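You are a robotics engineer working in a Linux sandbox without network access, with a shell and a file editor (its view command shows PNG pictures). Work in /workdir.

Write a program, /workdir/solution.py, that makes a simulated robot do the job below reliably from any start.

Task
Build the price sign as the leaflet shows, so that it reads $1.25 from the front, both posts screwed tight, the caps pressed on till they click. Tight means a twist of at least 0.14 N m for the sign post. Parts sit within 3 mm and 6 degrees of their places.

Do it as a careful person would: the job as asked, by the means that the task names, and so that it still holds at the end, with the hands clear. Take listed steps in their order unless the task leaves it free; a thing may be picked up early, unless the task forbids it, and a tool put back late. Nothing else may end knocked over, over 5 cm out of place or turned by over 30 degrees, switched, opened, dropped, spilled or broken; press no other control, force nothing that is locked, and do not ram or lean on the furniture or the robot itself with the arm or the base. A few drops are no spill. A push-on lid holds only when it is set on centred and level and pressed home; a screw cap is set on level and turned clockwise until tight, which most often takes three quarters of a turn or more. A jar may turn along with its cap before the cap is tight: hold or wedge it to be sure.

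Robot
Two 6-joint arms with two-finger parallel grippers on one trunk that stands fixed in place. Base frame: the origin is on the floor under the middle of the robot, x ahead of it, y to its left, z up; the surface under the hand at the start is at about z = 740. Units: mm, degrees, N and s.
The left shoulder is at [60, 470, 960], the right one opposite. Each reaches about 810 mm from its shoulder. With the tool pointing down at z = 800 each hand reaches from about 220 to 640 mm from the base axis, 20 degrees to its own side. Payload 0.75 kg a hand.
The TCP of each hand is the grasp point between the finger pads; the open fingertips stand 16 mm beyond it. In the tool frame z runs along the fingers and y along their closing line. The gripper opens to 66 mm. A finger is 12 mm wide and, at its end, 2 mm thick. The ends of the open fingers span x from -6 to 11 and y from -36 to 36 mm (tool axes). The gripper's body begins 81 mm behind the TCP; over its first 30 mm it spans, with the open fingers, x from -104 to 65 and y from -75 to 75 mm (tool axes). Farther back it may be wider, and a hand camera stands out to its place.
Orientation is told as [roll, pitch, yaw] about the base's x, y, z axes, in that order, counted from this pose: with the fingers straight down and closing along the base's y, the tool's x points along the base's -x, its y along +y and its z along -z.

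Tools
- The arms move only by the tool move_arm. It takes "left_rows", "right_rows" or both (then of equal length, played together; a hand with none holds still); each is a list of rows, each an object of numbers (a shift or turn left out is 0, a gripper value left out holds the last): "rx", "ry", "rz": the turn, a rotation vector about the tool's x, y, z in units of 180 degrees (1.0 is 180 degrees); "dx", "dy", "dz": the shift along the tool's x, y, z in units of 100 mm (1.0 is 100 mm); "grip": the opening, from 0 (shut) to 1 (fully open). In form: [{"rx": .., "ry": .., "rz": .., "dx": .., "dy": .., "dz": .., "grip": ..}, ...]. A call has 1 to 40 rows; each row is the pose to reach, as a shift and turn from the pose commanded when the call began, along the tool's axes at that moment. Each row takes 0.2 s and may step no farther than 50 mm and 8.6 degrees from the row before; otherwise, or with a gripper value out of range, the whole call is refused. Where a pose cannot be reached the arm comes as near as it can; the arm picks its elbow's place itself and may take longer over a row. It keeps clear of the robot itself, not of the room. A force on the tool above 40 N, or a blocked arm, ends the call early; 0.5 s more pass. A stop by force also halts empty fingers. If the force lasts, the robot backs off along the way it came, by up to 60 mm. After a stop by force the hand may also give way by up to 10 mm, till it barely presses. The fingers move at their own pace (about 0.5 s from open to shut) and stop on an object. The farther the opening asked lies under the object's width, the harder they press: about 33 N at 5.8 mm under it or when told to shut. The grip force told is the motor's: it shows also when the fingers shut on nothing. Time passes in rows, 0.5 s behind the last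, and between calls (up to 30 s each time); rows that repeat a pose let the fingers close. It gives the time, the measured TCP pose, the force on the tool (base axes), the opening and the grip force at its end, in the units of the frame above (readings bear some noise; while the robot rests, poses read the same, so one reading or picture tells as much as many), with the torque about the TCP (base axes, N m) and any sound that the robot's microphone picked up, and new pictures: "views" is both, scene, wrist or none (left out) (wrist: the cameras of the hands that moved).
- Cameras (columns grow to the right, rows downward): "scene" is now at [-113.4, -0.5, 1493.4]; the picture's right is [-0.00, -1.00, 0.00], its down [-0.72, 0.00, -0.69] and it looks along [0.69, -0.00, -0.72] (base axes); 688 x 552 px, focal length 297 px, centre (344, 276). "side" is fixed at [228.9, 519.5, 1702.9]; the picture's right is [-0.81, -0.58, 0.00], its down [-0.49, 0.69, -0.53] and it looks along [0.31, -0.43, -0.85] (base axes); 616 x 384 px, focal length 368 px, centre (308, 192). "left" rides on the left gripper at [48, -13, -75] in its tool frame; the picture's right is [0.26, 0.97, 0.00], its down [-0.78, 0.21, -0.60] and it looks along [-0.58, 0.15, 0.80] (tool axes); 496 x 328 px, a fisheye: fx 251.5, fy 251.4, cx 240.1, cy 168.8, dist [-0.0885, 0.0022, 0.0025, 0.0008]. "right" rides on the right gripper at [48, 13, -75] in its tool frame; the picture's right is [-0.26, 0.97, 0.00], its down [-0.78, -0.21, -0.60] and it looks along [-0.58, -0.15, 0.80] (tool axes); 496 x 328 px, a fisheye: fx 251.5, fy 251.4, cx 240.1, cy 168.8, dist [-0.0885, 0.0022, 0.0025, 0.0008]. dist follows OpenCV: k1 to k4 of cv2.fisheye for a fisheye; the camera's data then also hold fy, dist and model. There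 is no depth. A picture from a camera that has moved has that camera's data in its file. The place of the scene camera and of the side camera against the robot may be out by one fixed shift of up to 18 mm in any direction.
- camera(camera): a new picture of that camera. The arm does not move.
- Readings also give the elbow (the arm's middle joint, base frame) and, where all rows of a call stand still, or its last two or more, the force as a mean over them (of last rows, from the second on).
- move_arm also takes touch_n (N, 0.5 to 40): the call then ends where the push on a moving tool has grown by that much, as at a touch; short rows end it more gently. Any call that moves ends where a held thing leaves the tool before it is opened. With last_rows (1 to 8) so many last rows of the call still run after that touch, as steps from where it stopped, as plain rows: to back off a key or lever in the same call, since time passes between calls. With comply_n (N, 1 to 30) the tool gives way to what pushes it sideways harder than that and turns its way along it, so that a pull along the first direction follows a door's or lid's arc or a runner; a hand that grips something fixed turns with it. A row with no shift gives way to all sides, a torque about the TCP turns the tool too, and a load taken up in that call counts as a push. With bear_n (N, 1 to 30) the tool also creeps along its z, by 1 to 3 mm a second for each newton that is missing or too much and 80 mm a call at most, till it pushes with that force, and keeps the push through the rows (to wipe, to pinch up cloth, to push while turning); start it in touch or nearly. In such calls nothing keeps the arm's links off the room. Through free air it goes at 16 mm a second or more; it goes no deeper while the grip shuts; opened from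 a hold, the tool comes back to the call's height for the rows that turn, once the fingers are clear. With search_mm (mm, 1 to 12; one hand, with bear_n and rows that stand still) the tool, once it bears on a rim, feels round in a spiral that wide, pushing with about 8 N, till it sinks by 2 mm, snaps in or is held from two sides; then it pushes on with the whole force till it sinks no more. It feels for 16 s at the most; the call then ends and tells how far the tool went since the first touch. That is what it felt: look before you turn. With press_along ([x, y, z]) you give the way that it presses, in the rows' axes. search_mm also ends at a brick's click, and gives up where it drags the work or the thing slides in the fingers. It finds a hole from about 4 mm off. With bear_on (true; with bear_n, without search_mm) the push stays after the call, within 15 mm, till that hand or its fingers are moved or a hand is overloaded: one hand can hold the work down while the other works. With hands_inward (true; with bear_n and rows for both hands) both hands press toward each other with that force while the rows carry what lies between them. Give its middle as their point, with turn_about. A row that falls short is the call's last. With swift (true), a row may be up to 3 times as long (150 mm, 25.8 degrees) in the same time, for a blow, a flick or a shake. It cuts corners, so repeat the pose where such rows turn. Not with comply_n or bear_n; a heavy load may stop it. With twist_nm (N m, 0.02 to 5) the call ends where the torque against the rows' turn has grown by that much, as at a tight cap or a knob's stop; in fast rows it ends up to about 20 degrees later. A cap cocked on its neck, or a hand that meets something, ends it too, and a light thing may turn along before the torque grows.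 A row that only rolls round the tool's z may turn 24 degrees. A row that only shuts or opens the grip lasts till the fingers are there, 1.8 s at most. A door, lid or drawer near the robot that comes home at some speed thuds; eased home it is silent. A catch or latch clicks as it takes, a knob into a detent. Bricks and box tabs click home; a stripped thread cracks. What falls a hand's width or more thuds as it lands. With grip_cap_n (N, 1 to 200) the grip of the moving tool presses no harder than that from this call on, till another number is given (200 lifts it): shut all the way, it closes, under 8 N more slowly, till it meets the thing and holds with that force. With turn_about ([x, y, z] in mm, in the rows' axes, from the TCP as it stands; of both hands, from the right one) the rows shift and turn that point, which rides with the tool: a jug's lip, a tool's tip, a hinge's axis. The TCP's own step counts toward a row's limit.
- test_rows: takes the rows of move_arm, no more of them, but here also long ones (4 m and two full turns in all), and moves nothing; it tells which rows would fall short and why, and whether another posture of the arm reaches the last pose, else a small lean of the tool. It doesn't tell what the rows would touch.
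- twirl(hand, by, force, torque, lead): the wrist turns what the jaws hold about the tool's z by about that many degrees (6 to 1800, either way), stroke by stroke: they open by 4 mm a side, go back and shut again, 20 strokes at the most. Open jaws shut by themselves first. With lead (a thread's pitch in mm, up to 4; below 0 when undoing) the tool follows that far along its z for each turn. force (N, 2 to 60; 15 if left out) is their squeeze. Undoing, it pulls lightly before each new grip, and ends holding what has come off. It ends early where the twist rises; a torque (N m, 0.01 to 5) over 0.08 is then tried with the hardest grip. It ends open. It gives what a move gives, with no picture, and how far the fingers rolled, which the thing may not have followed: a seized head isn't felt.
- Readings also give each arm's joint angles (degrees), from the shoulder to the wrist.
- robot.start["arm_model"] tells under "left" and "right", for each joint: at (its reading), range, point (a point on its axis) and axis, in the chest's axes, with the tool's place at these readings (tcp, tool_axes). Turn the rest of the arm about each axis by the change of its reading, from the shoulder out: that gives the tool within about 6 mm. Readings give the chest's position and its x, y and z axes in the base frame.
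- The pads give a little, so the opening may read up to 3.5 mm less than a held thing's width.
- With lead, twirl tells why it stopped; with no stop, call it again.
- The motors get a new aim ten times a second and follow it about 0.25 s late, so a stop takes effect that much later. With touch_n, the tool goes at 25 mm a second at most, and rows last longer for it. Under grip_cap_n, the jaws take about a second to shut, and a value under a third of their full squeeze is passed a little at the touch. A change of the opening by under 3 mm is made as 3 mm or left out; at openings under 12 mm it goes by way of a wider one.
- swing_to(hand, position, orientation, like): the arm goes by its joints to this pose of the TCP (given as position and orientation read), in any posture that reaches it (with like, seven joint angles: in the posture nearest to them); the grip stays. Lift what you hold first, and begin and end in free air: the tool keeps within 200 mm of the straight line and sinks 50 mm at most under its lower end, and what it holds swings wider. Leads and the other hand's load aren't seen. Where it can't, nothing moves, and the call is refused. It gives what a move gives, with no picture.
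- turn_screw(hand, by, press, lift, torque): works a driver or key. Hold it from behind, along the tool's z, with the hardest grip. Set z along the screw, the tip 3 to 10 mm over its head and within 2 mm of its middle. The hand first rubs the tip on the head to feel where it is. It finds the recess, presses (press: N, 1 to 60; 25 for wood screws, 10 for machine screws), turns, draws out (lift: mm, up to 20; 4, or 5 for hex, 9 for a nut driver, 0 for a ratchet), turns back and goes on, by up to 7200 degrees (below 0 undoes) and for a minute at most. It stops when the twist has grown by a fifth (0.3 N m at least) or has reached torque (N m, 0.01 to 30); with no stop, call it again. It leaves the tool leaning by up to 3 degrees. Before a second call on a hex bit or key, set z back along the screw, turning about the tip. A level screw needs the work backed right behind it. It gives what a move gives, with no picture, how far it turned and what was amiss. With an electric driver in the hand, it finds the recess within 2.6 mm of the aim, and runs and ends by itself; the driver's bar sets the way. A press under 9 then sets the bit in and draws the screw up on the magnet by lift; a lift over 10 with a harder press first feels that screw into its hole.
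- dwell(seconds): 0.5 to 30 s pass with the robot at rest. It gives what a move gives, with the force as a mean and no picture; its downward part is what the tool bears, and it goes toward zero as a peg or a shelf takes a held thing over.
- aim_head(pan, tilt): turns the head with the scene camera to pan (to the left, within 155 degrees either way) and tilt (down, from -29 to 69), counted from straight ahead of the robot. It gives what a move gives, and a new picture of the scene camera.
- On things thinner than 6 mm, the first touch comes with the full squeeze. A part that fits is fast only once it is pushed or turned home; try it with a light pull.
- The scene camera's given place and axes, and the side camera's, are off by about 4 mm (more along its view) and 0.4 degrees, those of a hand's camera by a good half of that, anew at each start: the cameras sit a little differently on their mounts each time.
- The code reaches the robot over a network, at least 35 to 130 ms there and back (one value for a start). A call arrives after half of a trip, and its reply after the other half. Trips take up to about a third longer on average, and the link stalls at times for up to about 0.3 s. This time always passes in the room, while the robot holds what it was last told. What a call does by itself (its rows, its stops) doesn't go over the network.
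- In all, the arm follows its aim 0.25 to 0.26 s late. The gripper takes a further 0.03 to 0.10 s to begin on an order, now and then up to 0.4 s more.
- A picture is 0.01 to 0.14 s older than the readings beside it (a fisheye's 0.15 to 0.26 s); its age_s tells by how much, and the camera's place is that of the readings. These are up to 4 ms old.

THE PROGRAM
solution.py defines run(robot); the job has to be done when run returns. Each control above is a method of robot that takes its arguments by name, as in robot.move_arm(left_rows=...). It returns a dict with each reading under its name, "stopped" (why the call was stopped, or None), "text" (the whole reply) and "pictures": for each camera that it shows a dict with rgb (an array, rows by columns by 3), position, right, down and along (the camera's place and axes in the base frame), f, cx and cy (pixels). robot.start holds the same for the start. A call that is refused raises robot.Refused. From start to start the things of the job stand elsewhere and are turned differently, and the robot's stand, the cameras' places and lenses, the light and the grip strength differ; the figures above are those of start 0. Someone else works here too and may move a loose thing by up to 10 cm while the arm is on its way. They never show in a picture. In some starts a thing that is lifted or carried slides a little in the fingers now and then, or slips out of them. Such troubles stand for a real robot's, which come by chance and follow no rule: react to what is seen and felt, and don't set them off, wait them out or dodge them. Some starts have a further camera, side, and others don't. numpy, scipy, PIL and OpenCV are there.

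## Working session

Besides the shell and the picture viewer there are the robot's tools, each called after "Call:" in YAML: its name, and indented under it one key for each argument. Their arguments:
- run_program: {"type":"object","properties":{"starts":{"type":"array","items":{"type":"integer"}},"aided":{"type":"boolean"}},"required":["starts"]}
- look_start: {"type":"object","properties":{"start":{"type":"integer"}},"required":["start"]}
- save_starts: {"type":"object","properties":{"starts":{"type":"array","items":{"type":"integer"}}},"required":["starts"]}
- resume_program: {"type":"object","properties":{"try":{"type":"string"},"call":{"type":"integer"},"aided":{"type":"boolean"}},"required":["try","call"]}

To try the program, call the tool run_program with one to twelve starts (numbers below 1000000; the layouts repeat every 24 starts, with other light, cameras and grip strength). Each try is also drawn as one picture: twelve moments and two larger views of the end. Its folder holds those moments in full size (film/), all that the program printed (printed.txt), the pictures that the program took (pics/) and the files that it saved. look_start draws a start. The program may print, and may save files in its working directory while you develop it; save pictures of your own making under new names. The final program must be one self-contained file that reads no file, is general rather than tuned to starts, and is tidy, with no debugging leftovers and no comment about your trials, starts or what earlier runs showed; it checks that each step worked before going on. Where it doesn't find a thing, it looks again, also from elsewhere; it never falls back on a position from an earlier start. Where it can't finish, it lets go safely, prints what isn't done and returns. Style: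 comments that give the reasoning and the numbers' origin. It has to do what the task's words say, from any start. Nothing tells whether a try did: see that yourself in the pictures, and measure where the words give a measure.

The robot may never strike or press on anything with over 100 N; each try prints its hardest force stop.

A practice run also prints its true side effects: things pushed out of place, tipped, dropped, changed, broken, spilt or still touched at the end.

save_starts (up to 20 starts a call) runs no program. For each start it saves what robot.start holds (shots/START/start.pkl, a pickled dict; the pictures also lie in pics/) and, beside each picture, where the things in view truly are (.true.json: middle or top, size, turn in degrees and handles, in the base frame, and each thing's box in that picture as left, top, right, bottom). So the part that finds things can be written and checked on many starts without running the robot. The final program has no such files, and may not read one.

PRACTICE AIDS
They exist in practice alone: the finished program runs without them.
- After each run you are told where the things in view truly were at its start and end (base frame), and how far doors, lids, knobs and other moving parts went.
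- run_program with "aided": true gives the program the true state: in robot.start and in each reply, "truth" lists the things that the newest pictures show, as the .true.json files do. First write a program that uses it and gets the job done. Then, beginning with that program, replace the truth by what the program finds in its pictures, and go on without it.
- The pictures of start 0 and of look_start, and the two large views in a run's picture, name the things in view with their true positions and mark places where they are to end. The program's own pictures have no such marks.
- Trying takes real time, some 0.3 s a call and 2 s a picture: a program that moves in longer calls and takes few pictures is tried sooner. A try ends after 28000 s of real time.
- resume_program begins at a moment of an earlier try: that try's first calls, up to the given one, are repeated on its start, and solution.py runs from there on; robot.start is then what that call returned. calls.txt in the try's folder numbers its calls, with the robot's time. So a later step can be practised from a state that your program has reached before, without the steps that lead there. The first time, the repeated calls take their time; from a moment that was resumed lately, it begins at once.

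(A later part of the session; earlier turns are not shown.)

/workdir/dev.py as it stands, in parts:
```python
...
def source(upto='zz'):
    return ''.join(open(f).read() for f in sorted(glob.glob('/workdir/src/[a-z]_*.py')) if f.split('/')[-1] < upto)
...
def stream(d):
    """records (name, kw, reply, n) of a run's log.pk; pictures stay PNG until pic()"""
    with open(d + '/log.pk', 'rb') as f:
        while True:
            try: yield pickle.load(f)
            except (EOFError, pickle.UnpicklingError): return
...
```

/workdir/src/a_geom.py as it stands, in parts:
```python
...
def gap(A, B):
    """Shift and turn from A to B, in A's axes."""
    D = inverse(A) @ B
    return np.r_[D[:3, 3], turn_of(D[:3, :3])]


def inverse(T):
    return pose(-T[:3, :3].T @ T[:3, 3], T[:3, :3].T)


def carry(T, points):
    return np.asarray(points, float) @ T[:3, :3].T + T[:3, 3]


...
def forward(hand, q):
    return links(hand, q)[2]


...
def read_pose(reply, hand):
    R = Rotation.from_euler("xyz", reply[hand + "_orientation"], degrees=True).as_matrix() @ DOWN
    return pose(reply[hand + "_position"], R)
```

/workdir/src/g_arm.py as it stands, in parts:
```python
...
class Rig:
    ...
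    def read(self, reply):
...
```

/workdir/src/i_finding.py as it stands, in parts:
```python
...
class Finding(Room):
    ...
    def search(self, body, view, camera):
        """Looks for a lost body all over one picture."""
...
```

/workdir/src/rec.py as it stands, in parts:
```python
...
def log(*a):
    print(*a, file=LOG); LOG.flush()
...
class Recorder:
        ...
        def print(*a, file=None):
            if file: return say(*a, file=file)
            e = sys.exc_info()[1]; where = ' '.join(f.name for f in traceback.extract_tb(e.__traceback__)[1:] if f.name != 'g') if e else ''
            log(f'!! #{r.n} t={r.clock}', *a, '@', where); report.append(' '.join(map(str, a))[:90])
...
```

```bash
cd /workdir && cat > t72.py <<'E'
# t72.py run from to kind starts: believed pose of held part vs seat at each call after the last look of an entry
from dev import *; exec(source()); import re
run=int(sys.argv[1]); kind=sys.argv[2]
for s in sys.argv[3:]:
    d=f'runs/{run:03d}_start{s}'; L=open(d+'/log.txt').read().split('\n')
    i=max(k for k,l in enumerate(L) if '>enter' in l and kind in l); j=next(k for k in range(i,len(L)) if 'is_home' in L[k] or '!!' in L[k])
    last=[l for l in L[i:j] if 'check_hold' in l][-1]; n0=int(re.search(r'#(\d+)',last)[1]); n1=int(re.search(r'#(\d+)',L[j])[1]); hand=L[i].split()[3]
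    print('--',s,last[:70].strip(),'|',L[j][25:95]); st=None
    for name,kw,r,n in stream(d):
        if name=='note' and kw=='look' and r[0]==n0: st=r[2]
        elif st and name=='move_arm' and n<=n1:
            q0,_,T0,_=st['arms'][hand]; P=[b[1] for b in st['bodies'] if b[0]==kind and b[3]==hand][0]
            T=T0@inverse(forward(hand,q0))@read_pose(r,hand); base=[b[1] for b in st['bodies'] if b[0]=='base'][0]
            top=lambda z: carry(inverse(base)@T@inverse(T0)@P,(0,0,z)).round(1)
            print('  ',n,'bottom',top(0),'grip',top(71 if 'head' in kind else 43),'roll',gap(base,T@inverse(T0)@P)[3:].round(1),'F',r[hand+'_contact_force'],'w',r[hand+'_grip_width'],[l for l in r['text'].split('\n') if 'heard' in l])
        if n>n1+1: break
E
python t72.py 20 "header card" 60 62 63 64 67 68 70 71
```

```text
-- 60 check_hold #829 [-0.51 1.81 2.84 -0.57 -0.16 0.46] sd [0.23 0.20 | 'header card', np.True_, '[-0.17 0.37 0.12 -0.61 0.18 -0.20]', 'est [3
   830 bottom [ -0.2   8.  140.6] grip [  0.2   7.7 211.6] roll [ 0.2  0.4 -0.2] F [-4.4, 6.3, 1.3] w 2.7 []
   831 bottom [  0.2   7.7 141. ] grip [  0.6   7.3 212. ] roll [ 0.3  0.3 -0.4] F [2.6, -4.6, 0.1] w 2.7 []
   832 bottom [ -1.    7.3 140.5] grip [ -0.4   6.8 211.5] roll [ 0.4  0.5 -0.9] F [1.1, -1.8, -0.5] w 21.8 []
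   833 bottom [-19.8   5.7 176.4] grip [-19.4   5.3 247.4] roll [ 0.3  0.3 -1.5] F [0.7, -1.0, -5.4] w 21.8 []
-- 62 check_hold #701 [0.23 1.34 3.87 0.20 0.32 0.45] sd [0.32 0.42 0.2 | 'header card', np.True_, '[-0.31 -0.06 0.29 3.89 0.03 -0.28]', 'est [3
   702 bottom [ -0.4   8.5 140.8] grip [ -0.3   8.7 211.8] roll [-0.2  0.1  0.2] F [3.2, -5.2, 1.6] w 2.8 []
   703 bottom [ -0.5   8.5 140.7] grip [ -0.3   8.7 211.7] roll [-0.2  0.2  0.2] F [-0.5, 1.5, -1.7] w 2.8 []
   704 bottom [ -0.3   9.2 140.9] grip [ -0.2   9.2 211.9] roll [-0.   0.1  0.2] F [-0.9, 3.4, -2.3] w 21.8 []
   705 bottom [-19.   10.2 177.7] grip [-19.3  10.2 248.7] roll [-0.  -0.2  0.2] F [1.1, -0.3, -5.1] w 21.8 []
-- 63 check_hold #792 [-2.81 -0.76 4.44 0.04 0.04 0.33] sd [1.13 0.58 0 | 'header card', np.True_, '[-0.59 -0.05 0.65 -4.17 -0.13 -0.12]', 'est 
   793 bottom [  0.1   7.9 141.3] grip [  0.4   6.6 212.3] roll [ 1.   0.3 -0.2] F [-2.2, -0.5, 4.8] w 2.7 []
   794 bottom [ -0.3   7.7 141.5] grip [  0.1   6.4 212.5] roll [ 1.1  0.4 -0.3] F [-1.5, 0.8, -3.2] w 2.7 []
   795 bottom [  0.1   8.4 141.8] grip [  0.5   6.8 212.8] roll [ 1.3  0.3 -0.3] F [0.8, 1.6, -1.4] w 21.8 []
   796 bottom [-22.7   9.7 174.8] grip [-22.4   8.2 245.8] roll [ 1.3  0.3 -0.4] F [1.3, -0.7, -6.0] w 21.8 []
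-- 64 check_hold #838 [-0.32 -2.65 5.98 0.11 0.10 0.17] sd [0.19 0.18 0 | 'header card', np.True_, '[0.13 -0.09 0.94 -4.95 0.18 0.07]', 'est [35
   839 bottom [  0.7   5.1 142.9] grip [  0.4   6.1 213.9] roll [-0.8 -0.2  0.1] F [-0.9, -2.6, 6.4] w 2.8 []
   840 bottom [  0.5   5.1 142.4] grip [  0.3   6.2 213.4] roll [-0.8 -0.1  0. ] F [1.0, -0.9, -2.6] w 2.8 []
   841 bottom [  1.4   5.7 143. ] grip [  1.    6.6 214. ] roll [-0.8 -0.3  0.2] F [1.7, -3.0, -0.3] w 21.8 []
   842 bottom [-18.6   7.  177.5] grip [-19.1   8.1 248.5] roll [-0.9 -0.4  0.3] F [1.1, -0.5, -5.5] w 21.8 []
-- 67 check_hold #790 [0.17 0.22 3.22 -0.03 -0.24 0.23] sd [0.20 0.17 0 | 'header card', np.True_, '[0.70 0.76 0.94 5.87 0.25 0.17]', 'est [362.
   791 bottom [  0.9   7.5 141.6] grip [  0.7   6.5 212.6] roll [ 0.8 -0.1  0. ] F [1.1, -0.3, 5.6] w 2.8 []
   792 bottom [  0.9   7.4 141.6] grip [  0.7   6.5 212.6] roll [ 0.7 -0.1 -0. ] F [-1.3, 2.8, -2.4] w 2.8 []
   793 bottom [  1.4   7.  142.1] grip [  1.1   6.3 213.1] roll [ 0.6 -0.2  0. ] F [-1.9, 2.8, -2.0] w 21.8 []
   794 bottom [-15.4   2.8 181.3] grip [-16.8   2.7 252.3] roll [ 0.  -1.1  0.2] F [4.0, -3.4, -2.9] w 21.8 []
-- 68 check_hold #737 [-4.49 -3.28 6.02 -1.94 0.37 0.16] sd [0.67 0.24 | 'header card', np.True_, '[0.23 -0.16 0.02 -0.02 0.16 -0.03]', 'est [3
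   738 bottom [ -2.2   5.4 141.8] grip [ -1.8   6.6 212.8] roll [-1.   0.3 -0.1] F [-5.4, 9.1, 0.5] w 2.8 []
   739 bottom [ -2.3   5.1 142. ] grip [ -2.    6.3 213. ] roll [-1.   0.2 -0.1] F [-1.8, 1.8, -1.2] w 2.8 []
   740 bottom [ -1.4   5.5 142.5] grip [ -1.4   6.6 213.5] roll [-0.9  0.  -0. ] F [0.1, 0.9, -1.9] w 21.8 []
   741 bottom [-24.7   6.1 175.7] grip [-24.7   7.3 246.7] roll [-1.   0.  -0.3] F [0.4, 0.3, -6.4] w 21.8 []
-- 70 check_hold #725 [-0.15 0.56 5.20 -0.26 -0.14 0.24] sd [0.22 0.32 | 'header card', np.True_, '[0.49 0.81 0.09 -0.08 0.26 0.28]', 'est [352
   726 bottom [  0.7   8.6 141.7] grip [  0.3   9.3 212.7] roll [-0.6 -0.3  0.4] F [-1.5, 0.6, 6.3] w 2.8 []
   727 bottom [  0.6   9.  141.6] grip [  0.2   9.6 212.6] roll [-0.5 -0.3  0.5] F [-0.1, -1.5, -2.2] w 2.8 []
   728 bottom [  1.    8.3 141.8] grip [  0.5   9.2 212.8] roll [-0.7 -0.4  0.5] F [1.1, -1.7, -0.6] w 21.7 []
   729 bottom [-18.3  10.9 179.1] grip [-19.2  11.7 250.1] roll [-0.7 -0.7  0.8] F [0.5, 0.0, -5.5] w 21.7 []
-- 71 check_hold #709 [0.71 1.80 5.67 0.19 -0.02 0.20] sd [0.20 0.18 0. | 'header card', np.True_, '[0.32 1.47 0.08 -0.48 0.21 0.10]', 'est [354
   710 bottom [  0.4   9.3 141.2] grip [  0.5   7.7 212.1] roll [1.3 0.1 0.1] F [0.9, 1.0, 3.7] w 2.7 []
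   711 bottom [  0.5   9.4 141.1] grip [  0.6   7.7 212. ] roll [1.3 0.1 0.1] F [1.0, -1.2, -0.8] w 2.7 []
   712 bottom [  0.6   9.7 141.2] grip [  0.7   7.9 212.1] roll [1.4 0.1 0.1] F [0.4, 0.5, -0.8] w 21.8 []
   713 bottom [ -9.7  10.  178.5] grip [ -9.5   8.  249.4] roll [1.6 0.2 0.1] F [0.4, -1.1, -5.4] w 21.8 []
```

```bash
cd /workdir && ls && wc src/*.py
```

```text
bak
bundle.pkl
bundle.py
bundle2.py
capfit.pkl
caplooks.pkl
dev.py
ed.py
ex1.py
ex2.py
ex3.py
ex4.py
ex5.py
ex6.py
ex7.py
ex8.py
ex9.py
exlib.py
faces.pkl
lay.py
lg.py
looks13.pkl
mk.py
mock.py
mockall.sh
mounts.pkl
mv.py
mv13.pkl
mv16.pkl
pics
pulls.pkl
refine.py
rp.py
runs
shots
solution.py
src
st.py
start0
t1.py
t10.py
t11.py
t12.py
t13.py
t14.py
t15.py
t16.py
t17.py
t18.py
t19.py
t2.py
t20.py
t21.py
t22.py
t23.py
t24.py
t25.py
t26.py
t27.py
t28.py
t29.py
t3.py
t30.py
t31.py
t32.py
t33.py
t34.py
t35.py
t36.py
t37.py
t38.py
t39.py
t4.py
t40.py
t41.py
t42.py
t43.py
t44.py
t45.py
t46.py
t47.py
t48.py
t49.py
t5.py
t50.py
t51.py
t52.py
t53.py
t54.py
t55.py
t56.py
t6.py
t60.py
t61.py
t62.py
t63.py
t64.py
t65.py
t66.py
t67.py
t7.py
t70.py
t71.py
t72.py
t8.py
t9.py
tile.py
tj.py
v
views.pkl
zoom.py
   164    678   5091 src/a_geom.py
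   173   1244   9113 src/b_shapes.py
   191   1386  10625 src/c_view.py
    58    419   3259 src/d_hand.py
    97    625   4312 src/e_parts.py
    77    609   3994 src/explib.py
   147    801   6519 src/f_belief.py
   234   1484  11646 src/g_arm.py
   201   1353  10840 src/h_room.py
   351   2559  19875 src/i_finding.py
   305   1877  14839 src/j_handling.py
   208   1567  12207 src/k_site.py
   199   1296  10214 src/l_fitting.py
   236   1413  12455 src/m_build.py
    89    378   3887 src/n_job.py
   144   1255  10312 src/rec.py
  2874  18944 149188 total
```

```bash
cd /workdir && cat src/l_fitting.py src/m_build.py src/n_job.py
```

```text
# ---------------------------------------------------------------------------
# Fitting a held part into its seat, watched by both hands' cameras.
# ---------------------------------------------------------------------------

class Seat:
    """A part's place on the thing that carries it. It begins to enter so many mm above that place,
    with the points of its underside that lie at these x."""

    def __init__(self, parent, point, entry, ends=(0.0,)):
        self.parent, self.place, self.entry, self.ends = parent, pose(point), entry, ends

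    def pose(self, height=0.0):
        return self.parent.pose @ self.place @ pose(UP * height)

    def miss(self, part):
        return gap(self.pose(), part.pose)

    def heights(self, part):
        return carry(inverse(self.pose()) @ part.pose, [(x, 0, 0) for x in self.ends])[:, 2]

    def spin_like(self, place):
        self.place = self.place @ pose(R=rot_z(30 * round(yaw_of(inverse(self.pose()) @ place) / 30)))


# Where a watching hand has the thing that it watches, in its tool's frame: ahead of the open fingers.
WATCHED_AT = ((25, 0, 80), (15, 0, 115), (0, 0, 160), (-25, 0, 75))
# The aims (x, y, yaw) of one try after the other. The holes have 0.7 mm of play, and the pictures may be as far out.
DITHER = ((0, 0, 0), (0, 0, 0), (0.6, 0, 0), (-0.6, 0, 0), (0, 0.6, 0), (0, -0.6, 0), (0, 0, 0.3), (0, 0, -0.3),
          (1.2, 0, 0), (-1.2, 0, 0))

HOVER = 7.0  # mm over a rim from which a part is lined up; a move may miss by half of that
NUDGES = 3


class Fitting(Siting):
    def watch(self, worker, tools, point):
        """Stations the free hand where its camera sees a point across the working hand's line of sight."""
        arm = self.other(worker)
        postures = [q for q in (worker.aim(T, 1) for T in tools) if q is not None]
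        busy = [solid for q in postures for solid in worker.solids(q, FULL_OPENING)]
        sight = unit((point - (tools[0] @ worker.camera.place)[:3, 3]) * (1, 1, 0))
        screens = busy + [(body.shape, body.pose) for body in self.bodies if body is not worker.held]
        stations = [arm.q] + [arm.aim(pose(point, tool_axes(yaw, pitch)) @ pose(np.negative(at)), 1)
                              for yaw in range(0, 360, 15) for pitch in (20, 35, 50, 62) for at in WATCHED_AT]

        def worth(q):
            camera = arm.pose_at(q) @ arm.camera.place
            ray = point - camera[:3, 3]
            if unit(ray) @ camera[:3, 2] < 0.8:
                return 0.0
            # It should look down a little, to see the rims of holes; staying put saves a move.
            return ((0.15 + abs(np.cross(sight, unit(ray * (1, 1, 0)))[2])) * ramp(-unit(ray)[2], -0.2, 0.4) / length(ray)
                    * (1.3 if q is arm.q else 1))

        obstacles = self.obstacles(arm, other_arm=False)
        for q in sorted((q for q in stations if reserve(q) > 3), key=worth, reverse=True)[:160]:
            eye = (arm.pose_at(q) @ arm.camera.place)[:3, 3]
            near = point + 16 * unit(eye - point)
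            if (self.room(arm, q, obstacles, 25) < 25 or clearance(arm.solids(q), busy, 30) < 30
                    or any(shape.hides(carry(inverse(T), eye), carry(inverse(T), [near]), 2)[0] for shape, T in screens)):
                continue
            if q is arm.q:
                return
            path = self.route(arm, q, True)
            if path:
                if self.follow(arm, path, 200, FULL_OPENING):
                    raise Stuck("the %s arm was stopped on its way" % arm.hand)
                return
        self.make_room(worker, postures)

    def bring(self, arm, seat, watched=(0, 0, 0), lean=pose()):
        """Carries the held part to just above its seat; watched is the point of it that the other hand looks at."""
        def goal(height):
            return self.tool_for(arm, seat.pose(seat.entry) @ lean @ pose(UP * height))

        def room(height):
            q = arm.aim(goal(height))
            return -99.0 if q is None or reserve(q) < -3 else self.room(arm, q, obstacles, 16) - height / 50

        # A long move may end 10 mm off, so it ends where the part has most room: for a tile, over its neighbour.
        obstacles = self.obstacles(arm, other_arm=False)
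        height = max((14, 22, 40, 60, 78), key=room)
        self.travel(arm, goal(height), onward=height)
        self.watch(arm, [goal(10), goal(-min(seat.entry, 15) * (lean[2, 2] > 0.99))], carry(seat.pose(seat.entry), watched))
        self.check_seat(arm, seat)
        if height > 22:  # it has to pass close by its neighbours
            self.steer(arm, goal(height - 4), 2.0, 1.5)
        self.slide(arm, goal(HOVER), 50)
        if length(gap(arm.pose, goal(HOVER))[:3]) > 12:
            raise Stuck("the %s ran into something" % arm.held.kind)

    def check_seat(self, arm, seat, jolted=True):
        self.check_hold(arm, self.other(arm), jolted=jolted)
        if seat.parent.missing:
            raise Stuck("the %s is not where it was" % seat.parent.kind)

    def enter(self, arm, seat, rim, depth, lean=pose()):
        """Lowers the held part past the rim that is so high above its place, to so many mm below that.
        The arm is so soft that a miss presses with a few newtons only."""
        part = arm.held
        for aside in DITHER:
            def mouth():
                return seat.pose(rim) @ standing(*aside, z=0)

            def goal(height, shift=(0, 0, 0)):
                return self.tool_for(arm, mouth() @ standing(*shift, z=height) @ lean)

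            for looks in range(3):
                self.check_seat(arm, seat, jolted=looks == 0)
                if self.steer(arm, goal(HOVER), 3.0, 1.0, 1):
                    break
            self.slide(arm, goal(HOVER / 2), 30)
            self.slide(arm, goal(-depth), 20, free=False)
            for nudges in range(NUDGES + 1):
                self.check_seat(arm, seat)
                if seat.heights(part).max() < rim - depth / 2:
                    return
                miss = gap(mouth(), part.pose @ inverse(lean))
                if nudges == NUDGES or length(miss[:3]) > 5:
                    break
                # Moves scatter by about a millimetre. But slid over the rim, on past the mouth, the part drops in
                # as it passes; a newton aside overcomes the rubbing of a newton or two downward.
                way = -unit(miss[:2])
                beyond = (*(way - miss[:2] / 2), -1.5 * miss[5])
                path = [arm.aim(goal(height, beyond)) for height in (miss[2] - 2, -depth)]
                if any(q is None for q in path):
                    break
                self.follow(arm, path, 12, push=mouth()[:3, :2] @ way - UP, free=False)
            self.slide(arm, goal(HOVER), 40, free=False)
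        raise Stuck("the %s does not go in" % part.kind)

    def leave(self, arm, seat, opening, back):
        part = arm.held
        self.relax(arm)
        self.let_go(arm, opening)
        self.rest_in(part, seat)
        self.back_off(arm, back)

    def rest_in(self, part, seat):
        """The part has been let go in its seat, where it may have stuck on the way down."""
        self.belief.put(part, seat.parent, seat.place, sigmas((0.6, 0.6, 3.0), (1.5, 1.5, 0 if part.kind in ROUND else 1.0)))
        self.belief.loosen(self.base, on_table(self.base, 0.3, 0.15))

    def is_home(self, part, seat):
        """Looks whether a part is all the way down in its seat, whose walls then keep it within the 3 mm and
        6 degrees that are allowed."""
        self.confirm(part, *self.arms.values())
        miss, heights = seat.miss(part), seat.heights(part)
        return length(miss[:2]) < 5 and -5 < heights.min() and heights.max() < 2.0 and length(miss[3:5]) < 8

    def press(self, arm, force):
        """Pushes straight down where the hand is, harder and harder. Tells whether something clicked."""
        clicks = self.clicks
        for newtons in np.arange(6, force + 1, 5):
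            stopped = self.follow(arm, [arm.q], 50, push=-newtons * UP, free=False) or self.play(arm, [arm.command] * 2)
            if stopped or self.clicks > clicks:
                break
        self.relax(arm)
        return self.clicks > clicks

    def press_on(self, part, x, force):
        """Presses on a part's top with the fingertips; on a dome they stand apart, so as not to slide off."""
        top, gape = part.shape.high[2], 8 * (part.kind == "cap")
        pokes = [Grip((x, 0, top), yaw, pitch, FINGERTIP, 0, gape, pitch / 15) for yaw in COMPASS for pitch in (0, 15, 30)]
        options = [(self.ease_of_taking(arm, part, part.pose, poke), arm, poke) for arm in self.arms.values() for poke in pokes]
        options = [(ease - poke.cost, arm, poke) for ease, arm, poke in options if ease is not None]
        if not options:
            raise Stuck("no hand can press on the %s" % part.kind)
        _, arm, poke = max(options, key=lambda option: option[0])

        def goal(back):
            return part.pose @ poke.place @ pose((0, 0, -back))

        self.approach(arm, goal, (35, 20), 30)
        self.confirm(part, arm)
        self.slide(arm, goal(5), 50, gape)
        self.steer(arm, goal(3), 1.0, 1.0, 3)
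        self.slide(arm, goal(-1), 25, free=False)
        clicked = self.press(arm, force)
        self.belief.loosen(part, np.diag(sigmas((0.3, 0.3, 3.0), (1.0, 1.0, 0.0)) ** 2))
        self.back_off(arm, 35)
        self.grip(arm, FULL_OPENING)
        self.watch(arm, [arm.pose], carry(part.pose, (x, 0, top / 2)))
        return clicked

    def settle(self, part, seat):
        """Makes sure that a part has gone all the way down, pressing on its higher end if it has not."""
        forces = [6, 12]
        while not self.is_home(part, seat):
            if not forces:
                raise Stuck("the %s does not sit in its place" % part.kind)
            self.press_on(part, 0.7 * seat.ends[seat.heights(part).argmax()], forces.pop(0))
        self.fix_in(part, seat)

    def fix_in(self, part, seat):
        tilts = (0.3, 0.1, 0.2) if part.kind.endswith("rail") else (1.5, 0.5, 0.5)  # flat things can lean in their slots
        self.belief.pin(part, seat.place, sigmas((0.4, 0.4, 0.2), tilts))


# ---------------------------------------------------------------------------
# The leaflet's steps. Each can be called again after a mishap and goes on from what has been done.
# ---------------------------------------------------------------------------

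POST_SEAT, POST_LOOSE = 16.2, 5.1  # the foot's height when screwed down, and how much higher it stands before
TILE_SLOT_DEPTH, CARD_SLOT_DEPTH = 14.0, 11.0
ROLL_FROM, ROLL_TO = 160.0, -164.0  # the left wrist's range for a clockwise stroke
THREAD = 1440.0  # degrees from the first turn to the seat
TIGHT = 0.23  # N m; with the joints' friction a loose post reads up to 0.21, a tight one 0.27 and more
PARKING = {True: (380, 400), False: (300, -20)}  # where round and other things are set down within reach


class Building(Fitting):
    def __init__(self, robot):
        super().__init__(robot)
        self.base, self.tiles = None, {}
        self.chosen, self.turned, self.snapped = {}, collections.Counter(), {}

    def pick(self, kind, x):
        """Which of two equal parts goes to the stud at x: the nearer one."""
        free = [body for body in self.all(kind) if body not in self.chosen.values()]
        if (kind, x) not in self.chosen:
            self.chosen[kind, x] = min(free, key=lambda body: (body.lost, length(gap(self.base.pose, body.pose)[:2])))
        return self.chosen[kind, x]

    def fetch_for(self, part, seat, errand):
        arm, grip, place = self.fetch(part, errand, footprint(self.base), PARKING[part.kind in ROUND])
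        seat.spin_like(place)
        return arm, grip

    def roll(self, arm, to, **options):
        """Rolls the wrist alone to a joint angle."""
        by = ROLL_SIGN[arm.hand] * (to - arm.q[5])
        count = int(abs(by) / 22) + 1
        return self.play(arm, [arm.command @ pose(R=rot_z(by * (i + 1) / count)) for i in range(count)], **options)

    def wind_back(self, arm, seat, hold):
        """Spins a post's seat, so that a tool at hold on the post has a whole stroke ahead of it."""
        q = arm.aim(seat.pose(POST_LOOSE) @ hold)
        if q is None:
            raise Stuck("the stud is out of reach")
        seat.place = seat.place @ pose(R=rot_z(-ROLL_SIGN[arm.hand] * (ROLL_FROM - q[5])))

    def post_seat(self, x):
        return Seat(self.base, (x, STUD_Y, POST_SEAT), STUD_TOP - POST_SEAT)

    def mount_post(self, x):
        post, seat, arm, grip = self.pick("post", x), self.post_seat(x), self.left, GRIPS["post"][0]
        if post.parent is self.base:
            self.wind_back(arm, seat, grip.place)
            post.place = pose(post.place[:3, 3], seat.place[:3, :3])
            self.close_in(arm, post, grip)
        else:
            errand = Errand(spun("post", seat.pose(POST_LOOSE)), 35, ("left",), lambda grip: grip.pitch == 0)
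            arm, grip = self.fetch_for(post, seat, errand)
            self.wind_back(arm, seat, inverse(post.place))
            self.bring(arm, seat)
            self.enter(arm, seat, seat.entry, 5)
            self.slide(arm, self.tool_for(arm, seat.pose(POST_LOOSE - 1)), 25, free=False)
            self.turned[post] = 0
        self.screw_down(arm, post, seat, grip)

    def screw_down(self, arm, post, seat, grip):
        """Strokes of the wrist, until the twist rises where the thread should end, and at once again in a new grip."""
        stops = 0
        for _ in range(16):
            if arm.held is None:
                self.clasp(arm, grip, "post")
                arm.held, arm.hold = post, grip
                self.belief.attach(post, arm)
            # A post that is off the wrist's axis would be levered; it is taken anew instead.
            if length(post.place[:2, 2]) < np.radians(2.0) and length(carry(post.place, UP * 50)[:2]) < 2.5:
                start, stopped = arm.q[5], self.roll(arm, ROLL_TO, twist_nm=0.1)
                stroke = (start - arm.q[5]) * (1 if self.holds(arm) else 0.5)  # it may have rolled out of the pads
                self.turned[post] += stroke
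                stops = (stops if stroke < 90 else 0) + 1 if self.holds(arm) and "torque" in (stopped or "") else 0
            self.relax(arm)
            height = np.clip(seat.miss(post)[2], 0, POST_LOOSE)
            self.let_go(arm, grip.opening)
            self.belief.put(post, self.base, seat.place @ pose(UP * height), sigmas((0.25, 0.25, 1.0), (0.3, 0.3, 0)))
            self.belief.loosen(self.base, on_table(self.base, 0.4, 0.2))
            if stops >= (2 if self.turned[post] > THREAD - 300 else 4) or self.turned[post] > 2 * THREAD:
                break
            self.roll(arm, ROLL_FROM)
            self.confirm(post, arm, self.other(arm))
            self.steer(arm, post.pose @ grip.place, 1.0, 1.0)
        self.back_off(arm, 80)  # if it is not down, the tightening will tell

    def tighten(self, x):
        """The pads slip on the post's middle at about the twist that is asked; on its foot they bear twice that."""
        post = self.pick("post", x)
        for _ in range(3):
            arm, grip = self.foot_grip(post)
            self.close_in(arm, post, grip)
            hold = inverse(post.pose) @ arm.pose

            def sweep(*angles):
                return [arm.aim(post.pose @ pose(R=rot_z(-angle)) @ hold) for angle in angles]

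            self.clasp(arm, grip, "post's foot")
            self.follow(arm, sweep(*range(4, 29, 4)), 50, free=False)
            tight = self.reply[arm.hand + "_torque"][2] > TIGHT and arm.opening > grip.width - 5
            self.relax(arm)
            self.grip(arm, grip.opening)
            self.belief.loosen(self.base, on_table(self.base, 3.0, 1.5))
            self.back_off(arm, 65)
            self.confirm(post, arm)
            if tight and post.place[2, 3] < POST_SEAT + 2:
                self.belief.pin(post, self.post_seat(x).place, sigmas(0.2, (0.1, 0.1, 0)))
                return
        self.mount_post(x)
        raise Stuck("the post does not get tight")

    def foot_grip(self, post):
        options = []
        for arm, yaw, pitch in itertools.product(self.arms.values(), range(0, 360, 15), (45, 52, 59)):
            grip = Grip((0, 0, 24), yaw, pitch, 3, 26, 22, 0)
            tools = [post.pose @ pose(R=rot_z(-angle)) @ grip.place for angle in (0, 15, 30)]
            ease = self.ease(arm, tools, self.obstacles(arm, [post], other_arm=False), grip.opening)
            if ease is not None and self.ease_of_taking(arm, post, post.pose, grip) is not None:
                options.append((ease - abs(arm.aim(tools[1], 1)[3]) / 40, arm, grip))
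        if not options:
            raise Stuck("no hand reaches the post's foot")
        return max(options, key=lambda option: option[0])[1:]

    def rail_task(self, kind):
        rest = POST_FOOT if kind == "tile rail" else POST_SHOULDER
        seat = Seat(self.base, (0, STUD_Y, POST_SEAT + rest), POST_TOP - rest, (-STUD_X, STUD_X))
        return seat, Errand(spun(kind, seat.pose()), seat.entry + 22, suits=lambda grip: abs(grip.point[0]) <= 20)

    def gather_rail(self, kind):
        """Brings a far rail within reach while there is still room to move it."""
        rail, errand = self.all(kind)[0], self.rail_task(kind)[1]
        for _ in range(2):
            if isinstance(rail.parent, Arm) or self.plan(rail, errand) is None:
                self.relocate(rail, footprint(self.base), PARKING[False], errand)

    def placed(self, part, seat):
        """Whether a part that an earlier try has left in its seat is home; if not, it is taken out again."""
        if part.parent is not seat.parent:
            return False
        seat.spin_like(part.pose)
        self.peer(seat.pose()[:3, 3], [])
        home = self.is_home(part, seat)
        if home:
            self.fix_in(part, seat)
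        return home

    def hang_rail(self, kind):
        rail, (seat, errand) = self.all(kind)[0], self.rail_task(kind)
        if self.placed(rail, seat):
            return
        arm, grip = self.fetch_for(rail, seat, errand)
        # The holding hand's camera sees the end that lies ahead of it; the other hand watches the end behind.
        self.bring(arm, seat, (STUD_X * np.sign(grip.place[0, 0]), 0, 0))
        self.enter(arm, seat, seat.entry, 5)
        if kind == "tile rail":
            shoulder = POST_SHOULDER - POST_FOOT
            self.slide(arm, self.tool_for(arm, seat.pose(shoulder + HOVER)), 40, free=False)
            self.enter(arm, seat, shoulder, 5)
        self.slide(arm, self.tool_for(arm, seat.pose(-1.5)), 40, free=False)
        self.leave(arm, seat, grip.opening, 45)
        self.settle(rail, seat)

    def slot_in(self, kind, x, depth, ends=(0.0,)):
        """A seat in a rail that faces the front, whichever way round the rail hangs."""
        rail = self.all(kind)[0]
        seat = Seat(rail, (x, 0, RAIL_HEIGHT[kind] - depth), depth, ends)
        seat.place = pose(R=rot_z(180 * round(yaw_of(rail.place) / 180))) @ seat.place
        return seat

    def slot_tile(self, sign, x):
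        tile, seat = self.tiles[sign], self.slot_in("tile rail", x, TILE_SLOT_DEPTH)
        if self.placed(tile, seat):
            return
        arm, grip = self.fetch_for(tile, seat, Errand([seat.pose(seat.entry + 8)], 15, ("right",), play=0))
        # The slot is only 1 mm longer than the tile, so a corner goes in first, a little short of the slot's end.
        # The lean also keeps the tile off its neighbour on the way down.
        lean = pose((-0.3, -0.3, 0), rot_y(4))
        self.bring(arm, seat, lean=lean)
        self.enter(arm, seat, seat.entry, 7, lean)
        self.leave(arm, seat, grip.width + 4, 35)
        self.settle(tile, seat)

    def press_cap(self, x):
        cap, rest = self.pick("cap", x), POST_SHOULDER + RAIL_HEIGHT["grooved rail"]
        seat = Seat(self.pick("post", x), (0, 0, rest), POST_TOP - rest)
        if cap.parent is not seat.parent:
            arm, grip = self.fetch_for(cap, seat, Errand(spun("cap", seat.pose(1)), 32))
            self.bring(arm, seat)
            self.enter(arm, seat, seat.entry, 4)
            clicks = self.clicks
            self.slide(arm, self.tool_for(arm, seat.pose(1.5)), 25, free=False)
            self.press(arm, 36)
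            self.snapped[cap] = self.clicks > clicks
            self.leave(arm, seat, grip.opening, 40)
        # The cap may have slid up between the pads; on its top the fingers can press as hard as the arm may.
        for _ in range(2):
            self.snapped[cap] = self.snapped[cap] or self.press_on(cap, 0, 51)
        # One that is down after these pushes has clicked unheard.
        seat.spin_like(cap.pose)
        if not self.is_home(cap, seat) and not self.snapped[cap]:
            raise Stuck("the cap does not click on")

    def slot_header(self):
        card, seat = self.all("header card")[0], self.slot_in("grooved rail", 0, CARD_SLOT_DEPTH, (-50, 50))
        if self.placed(card, seat):
            return
        arm, grip = self.fetch_for(card, seat, Errand([seat.pose(3)], 25))
        self.bring(arm, seat, (50 * np.sign(grip.place[0, 0]), 0, 0))
        self.enter(arm, seat, seat.entry, 6)
        self.slide(arm, self.tool_for(arm, seat.pose(0)), 25, free=False)
        self.leave(arm, seat, grip.opening, 40)
        self.settle(card, seat)

    def slot_foot_card(self):
        """Upright over this slot the gripper's bar would meet the header. So the card goes in leaning forward,
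        as far as the slot's mouth lets it; then the front finger tips it up, and it drops."""
        card, lean, depth = self.all("foot card")[0], pose(R=rot_x(18.5)), 3.5
        seat = Seat(self.base, (0, FOOT_SLOT_Y, BASE_TOP - CARD_SLOT_DEPTH), CARD_SLOT_DEPTH)
        if self.placed(card, seat):
            return
        arm, grip = self.fetch_for(card, seat, Errand([seat.pose(seat.entry - depth) @ lean], 25))
        self.bring(arm, seat, lean=lean)
        self.enter(arm, seat, seat.entry, depth, lean)
        # Opened to 13 mm and leaning by 26 degrees, the front tip pushes 1 mm past upright and the rear finger is clear.
        tips = carry(inverse(card.place), (PAD_MIDDLE, 0, FINGERTIP))[2]
        tipped = self.tool_for(arm, seat.pose(seat.entry - 2.5) @ pose((0, 4.8, tips), rot_x(26)) @ pose(-tips * UP))
        arm.held = None
        self.rest_in(card, seat)
        self.slide(arm, tipped, 20, 13, free=False)
        self.back_off(arm, 40)
        self.grip(arm, FULL_OPENING)
        self.settle(card, seat)


# ---------------------------------------------------------------------------
# The job: the steps in the leaflet's order, each tried again after a mishap.
# ---------------------------------------------------------------------------

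KIT = ("rack", "stand", "base", "tile rail", "grooved rail", "cap", "cap", "post", "post")
TRIES = 6


class Job(Building):
    def steps(self):
        yield "finding the parts", self.survey
        yield "bringing the base within reach", lambda: self.place_base(self.base)
        for side, x in (("right", STUD_X), ("left", -STUD_X)):
            yield "screwing on the %s post" % side, functools.partial(self.mount_post, x)
        for side, x in (("right", STUD_X), ("left", -STUD_X)):
            yield "tightening the %s post" % side, functools.partial(self.tighten, x)
        yield "the tile rail", functools.partial(self.hang_rail, "tile rail")
        yield "bringing the grooved rail within reach", functools.partial(self.gather_rail, "grooved rail")
        for sign, x in zip(PRICE, SLOT_X):
            yield "the tile '%s'" % sign, functools.partial(self.slot_tile, sign, x)
        yield "the grooved rail", functools.partial(self.hang_rail, "grooved rail")
        for side, x in (("right", STUD_X), ("left", -STUD_X)):
            yield "the %s cap" % side, functools.partial(self.press_cap, x)
        yield "the header card", self.slot_header
        yield "the foot card", self.slot_foot_card

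    def survey(self):
        if self.base is None:
            for arm in self.arms.values():
                self.swing(arm, REST[arm.hand])
                self.calibrate_camera(arm)
            self.call("aim_head", pan=0, tilt=48)
            for kind in KIT:
                self.expect(kind)
            self.base = self.all("base")[0]
        self.find(24)
        lost = sorted({body.kind for body in self.bodies if body.lost})
        if lost:
            raise Stuck("not found: " + ", ".join(lost))
        self.tiles = self.read_tiles(self.all("rack")[0])

    def get_clear(self):
        """After a mishap: notes what has slipped out, and takes both hands away from what they were at."""
        for arm in self.arms.values():
            if arm.held is not None and not self.holds(arm):
                part, arm.held = arm.held, None
                self.belief.attach(part, None)
                part.lost = True
            if arm.held is not None:
                self.lift(arm)
            elif self.room(arm, arm.q, self.obstacles(arm, other_arm=False), 15) < 15:
                self.back_off(arm, 60)

    def attempt(self, name, step):
        for tries in range(TRIES):
            try:
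                if tries:
                    self.get_clear()
                    self.look(*self.arms.values())
                if self.base is not None:
                    self.views = self.views if tries else []
                    self.find(14 if tries else 5)
                step()
                return True
            except (Stuck, self.robot.Refused) as trouble:
                print("%s: %s" % (name, trouble))
        return False

    def finish(self):
        """Sets down what is still held and takes the hands clear."""
        for arm in self.arms.values():
            try:
                self.get_clear()
                if arm.held is not None:
                    self.relocate(arm.held, footprint(self.base), PARKING[False])
                self.withdraw(arm)
            except (Stuck, self.robot.Refused) as trouble:
                print("while clearing the hands: %s" % trouble)

    def work(self):
        steps = list(self.steps())
        while steps and self.attempt(*steps[0]):
            steps.pop(0)
        self.finish()
        print("Not done: " + ", ".join(name for name, _ in steps) if steps else "The sign is built and reads " + PRICE)


def run(robot):
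    Job(robot).work()
```

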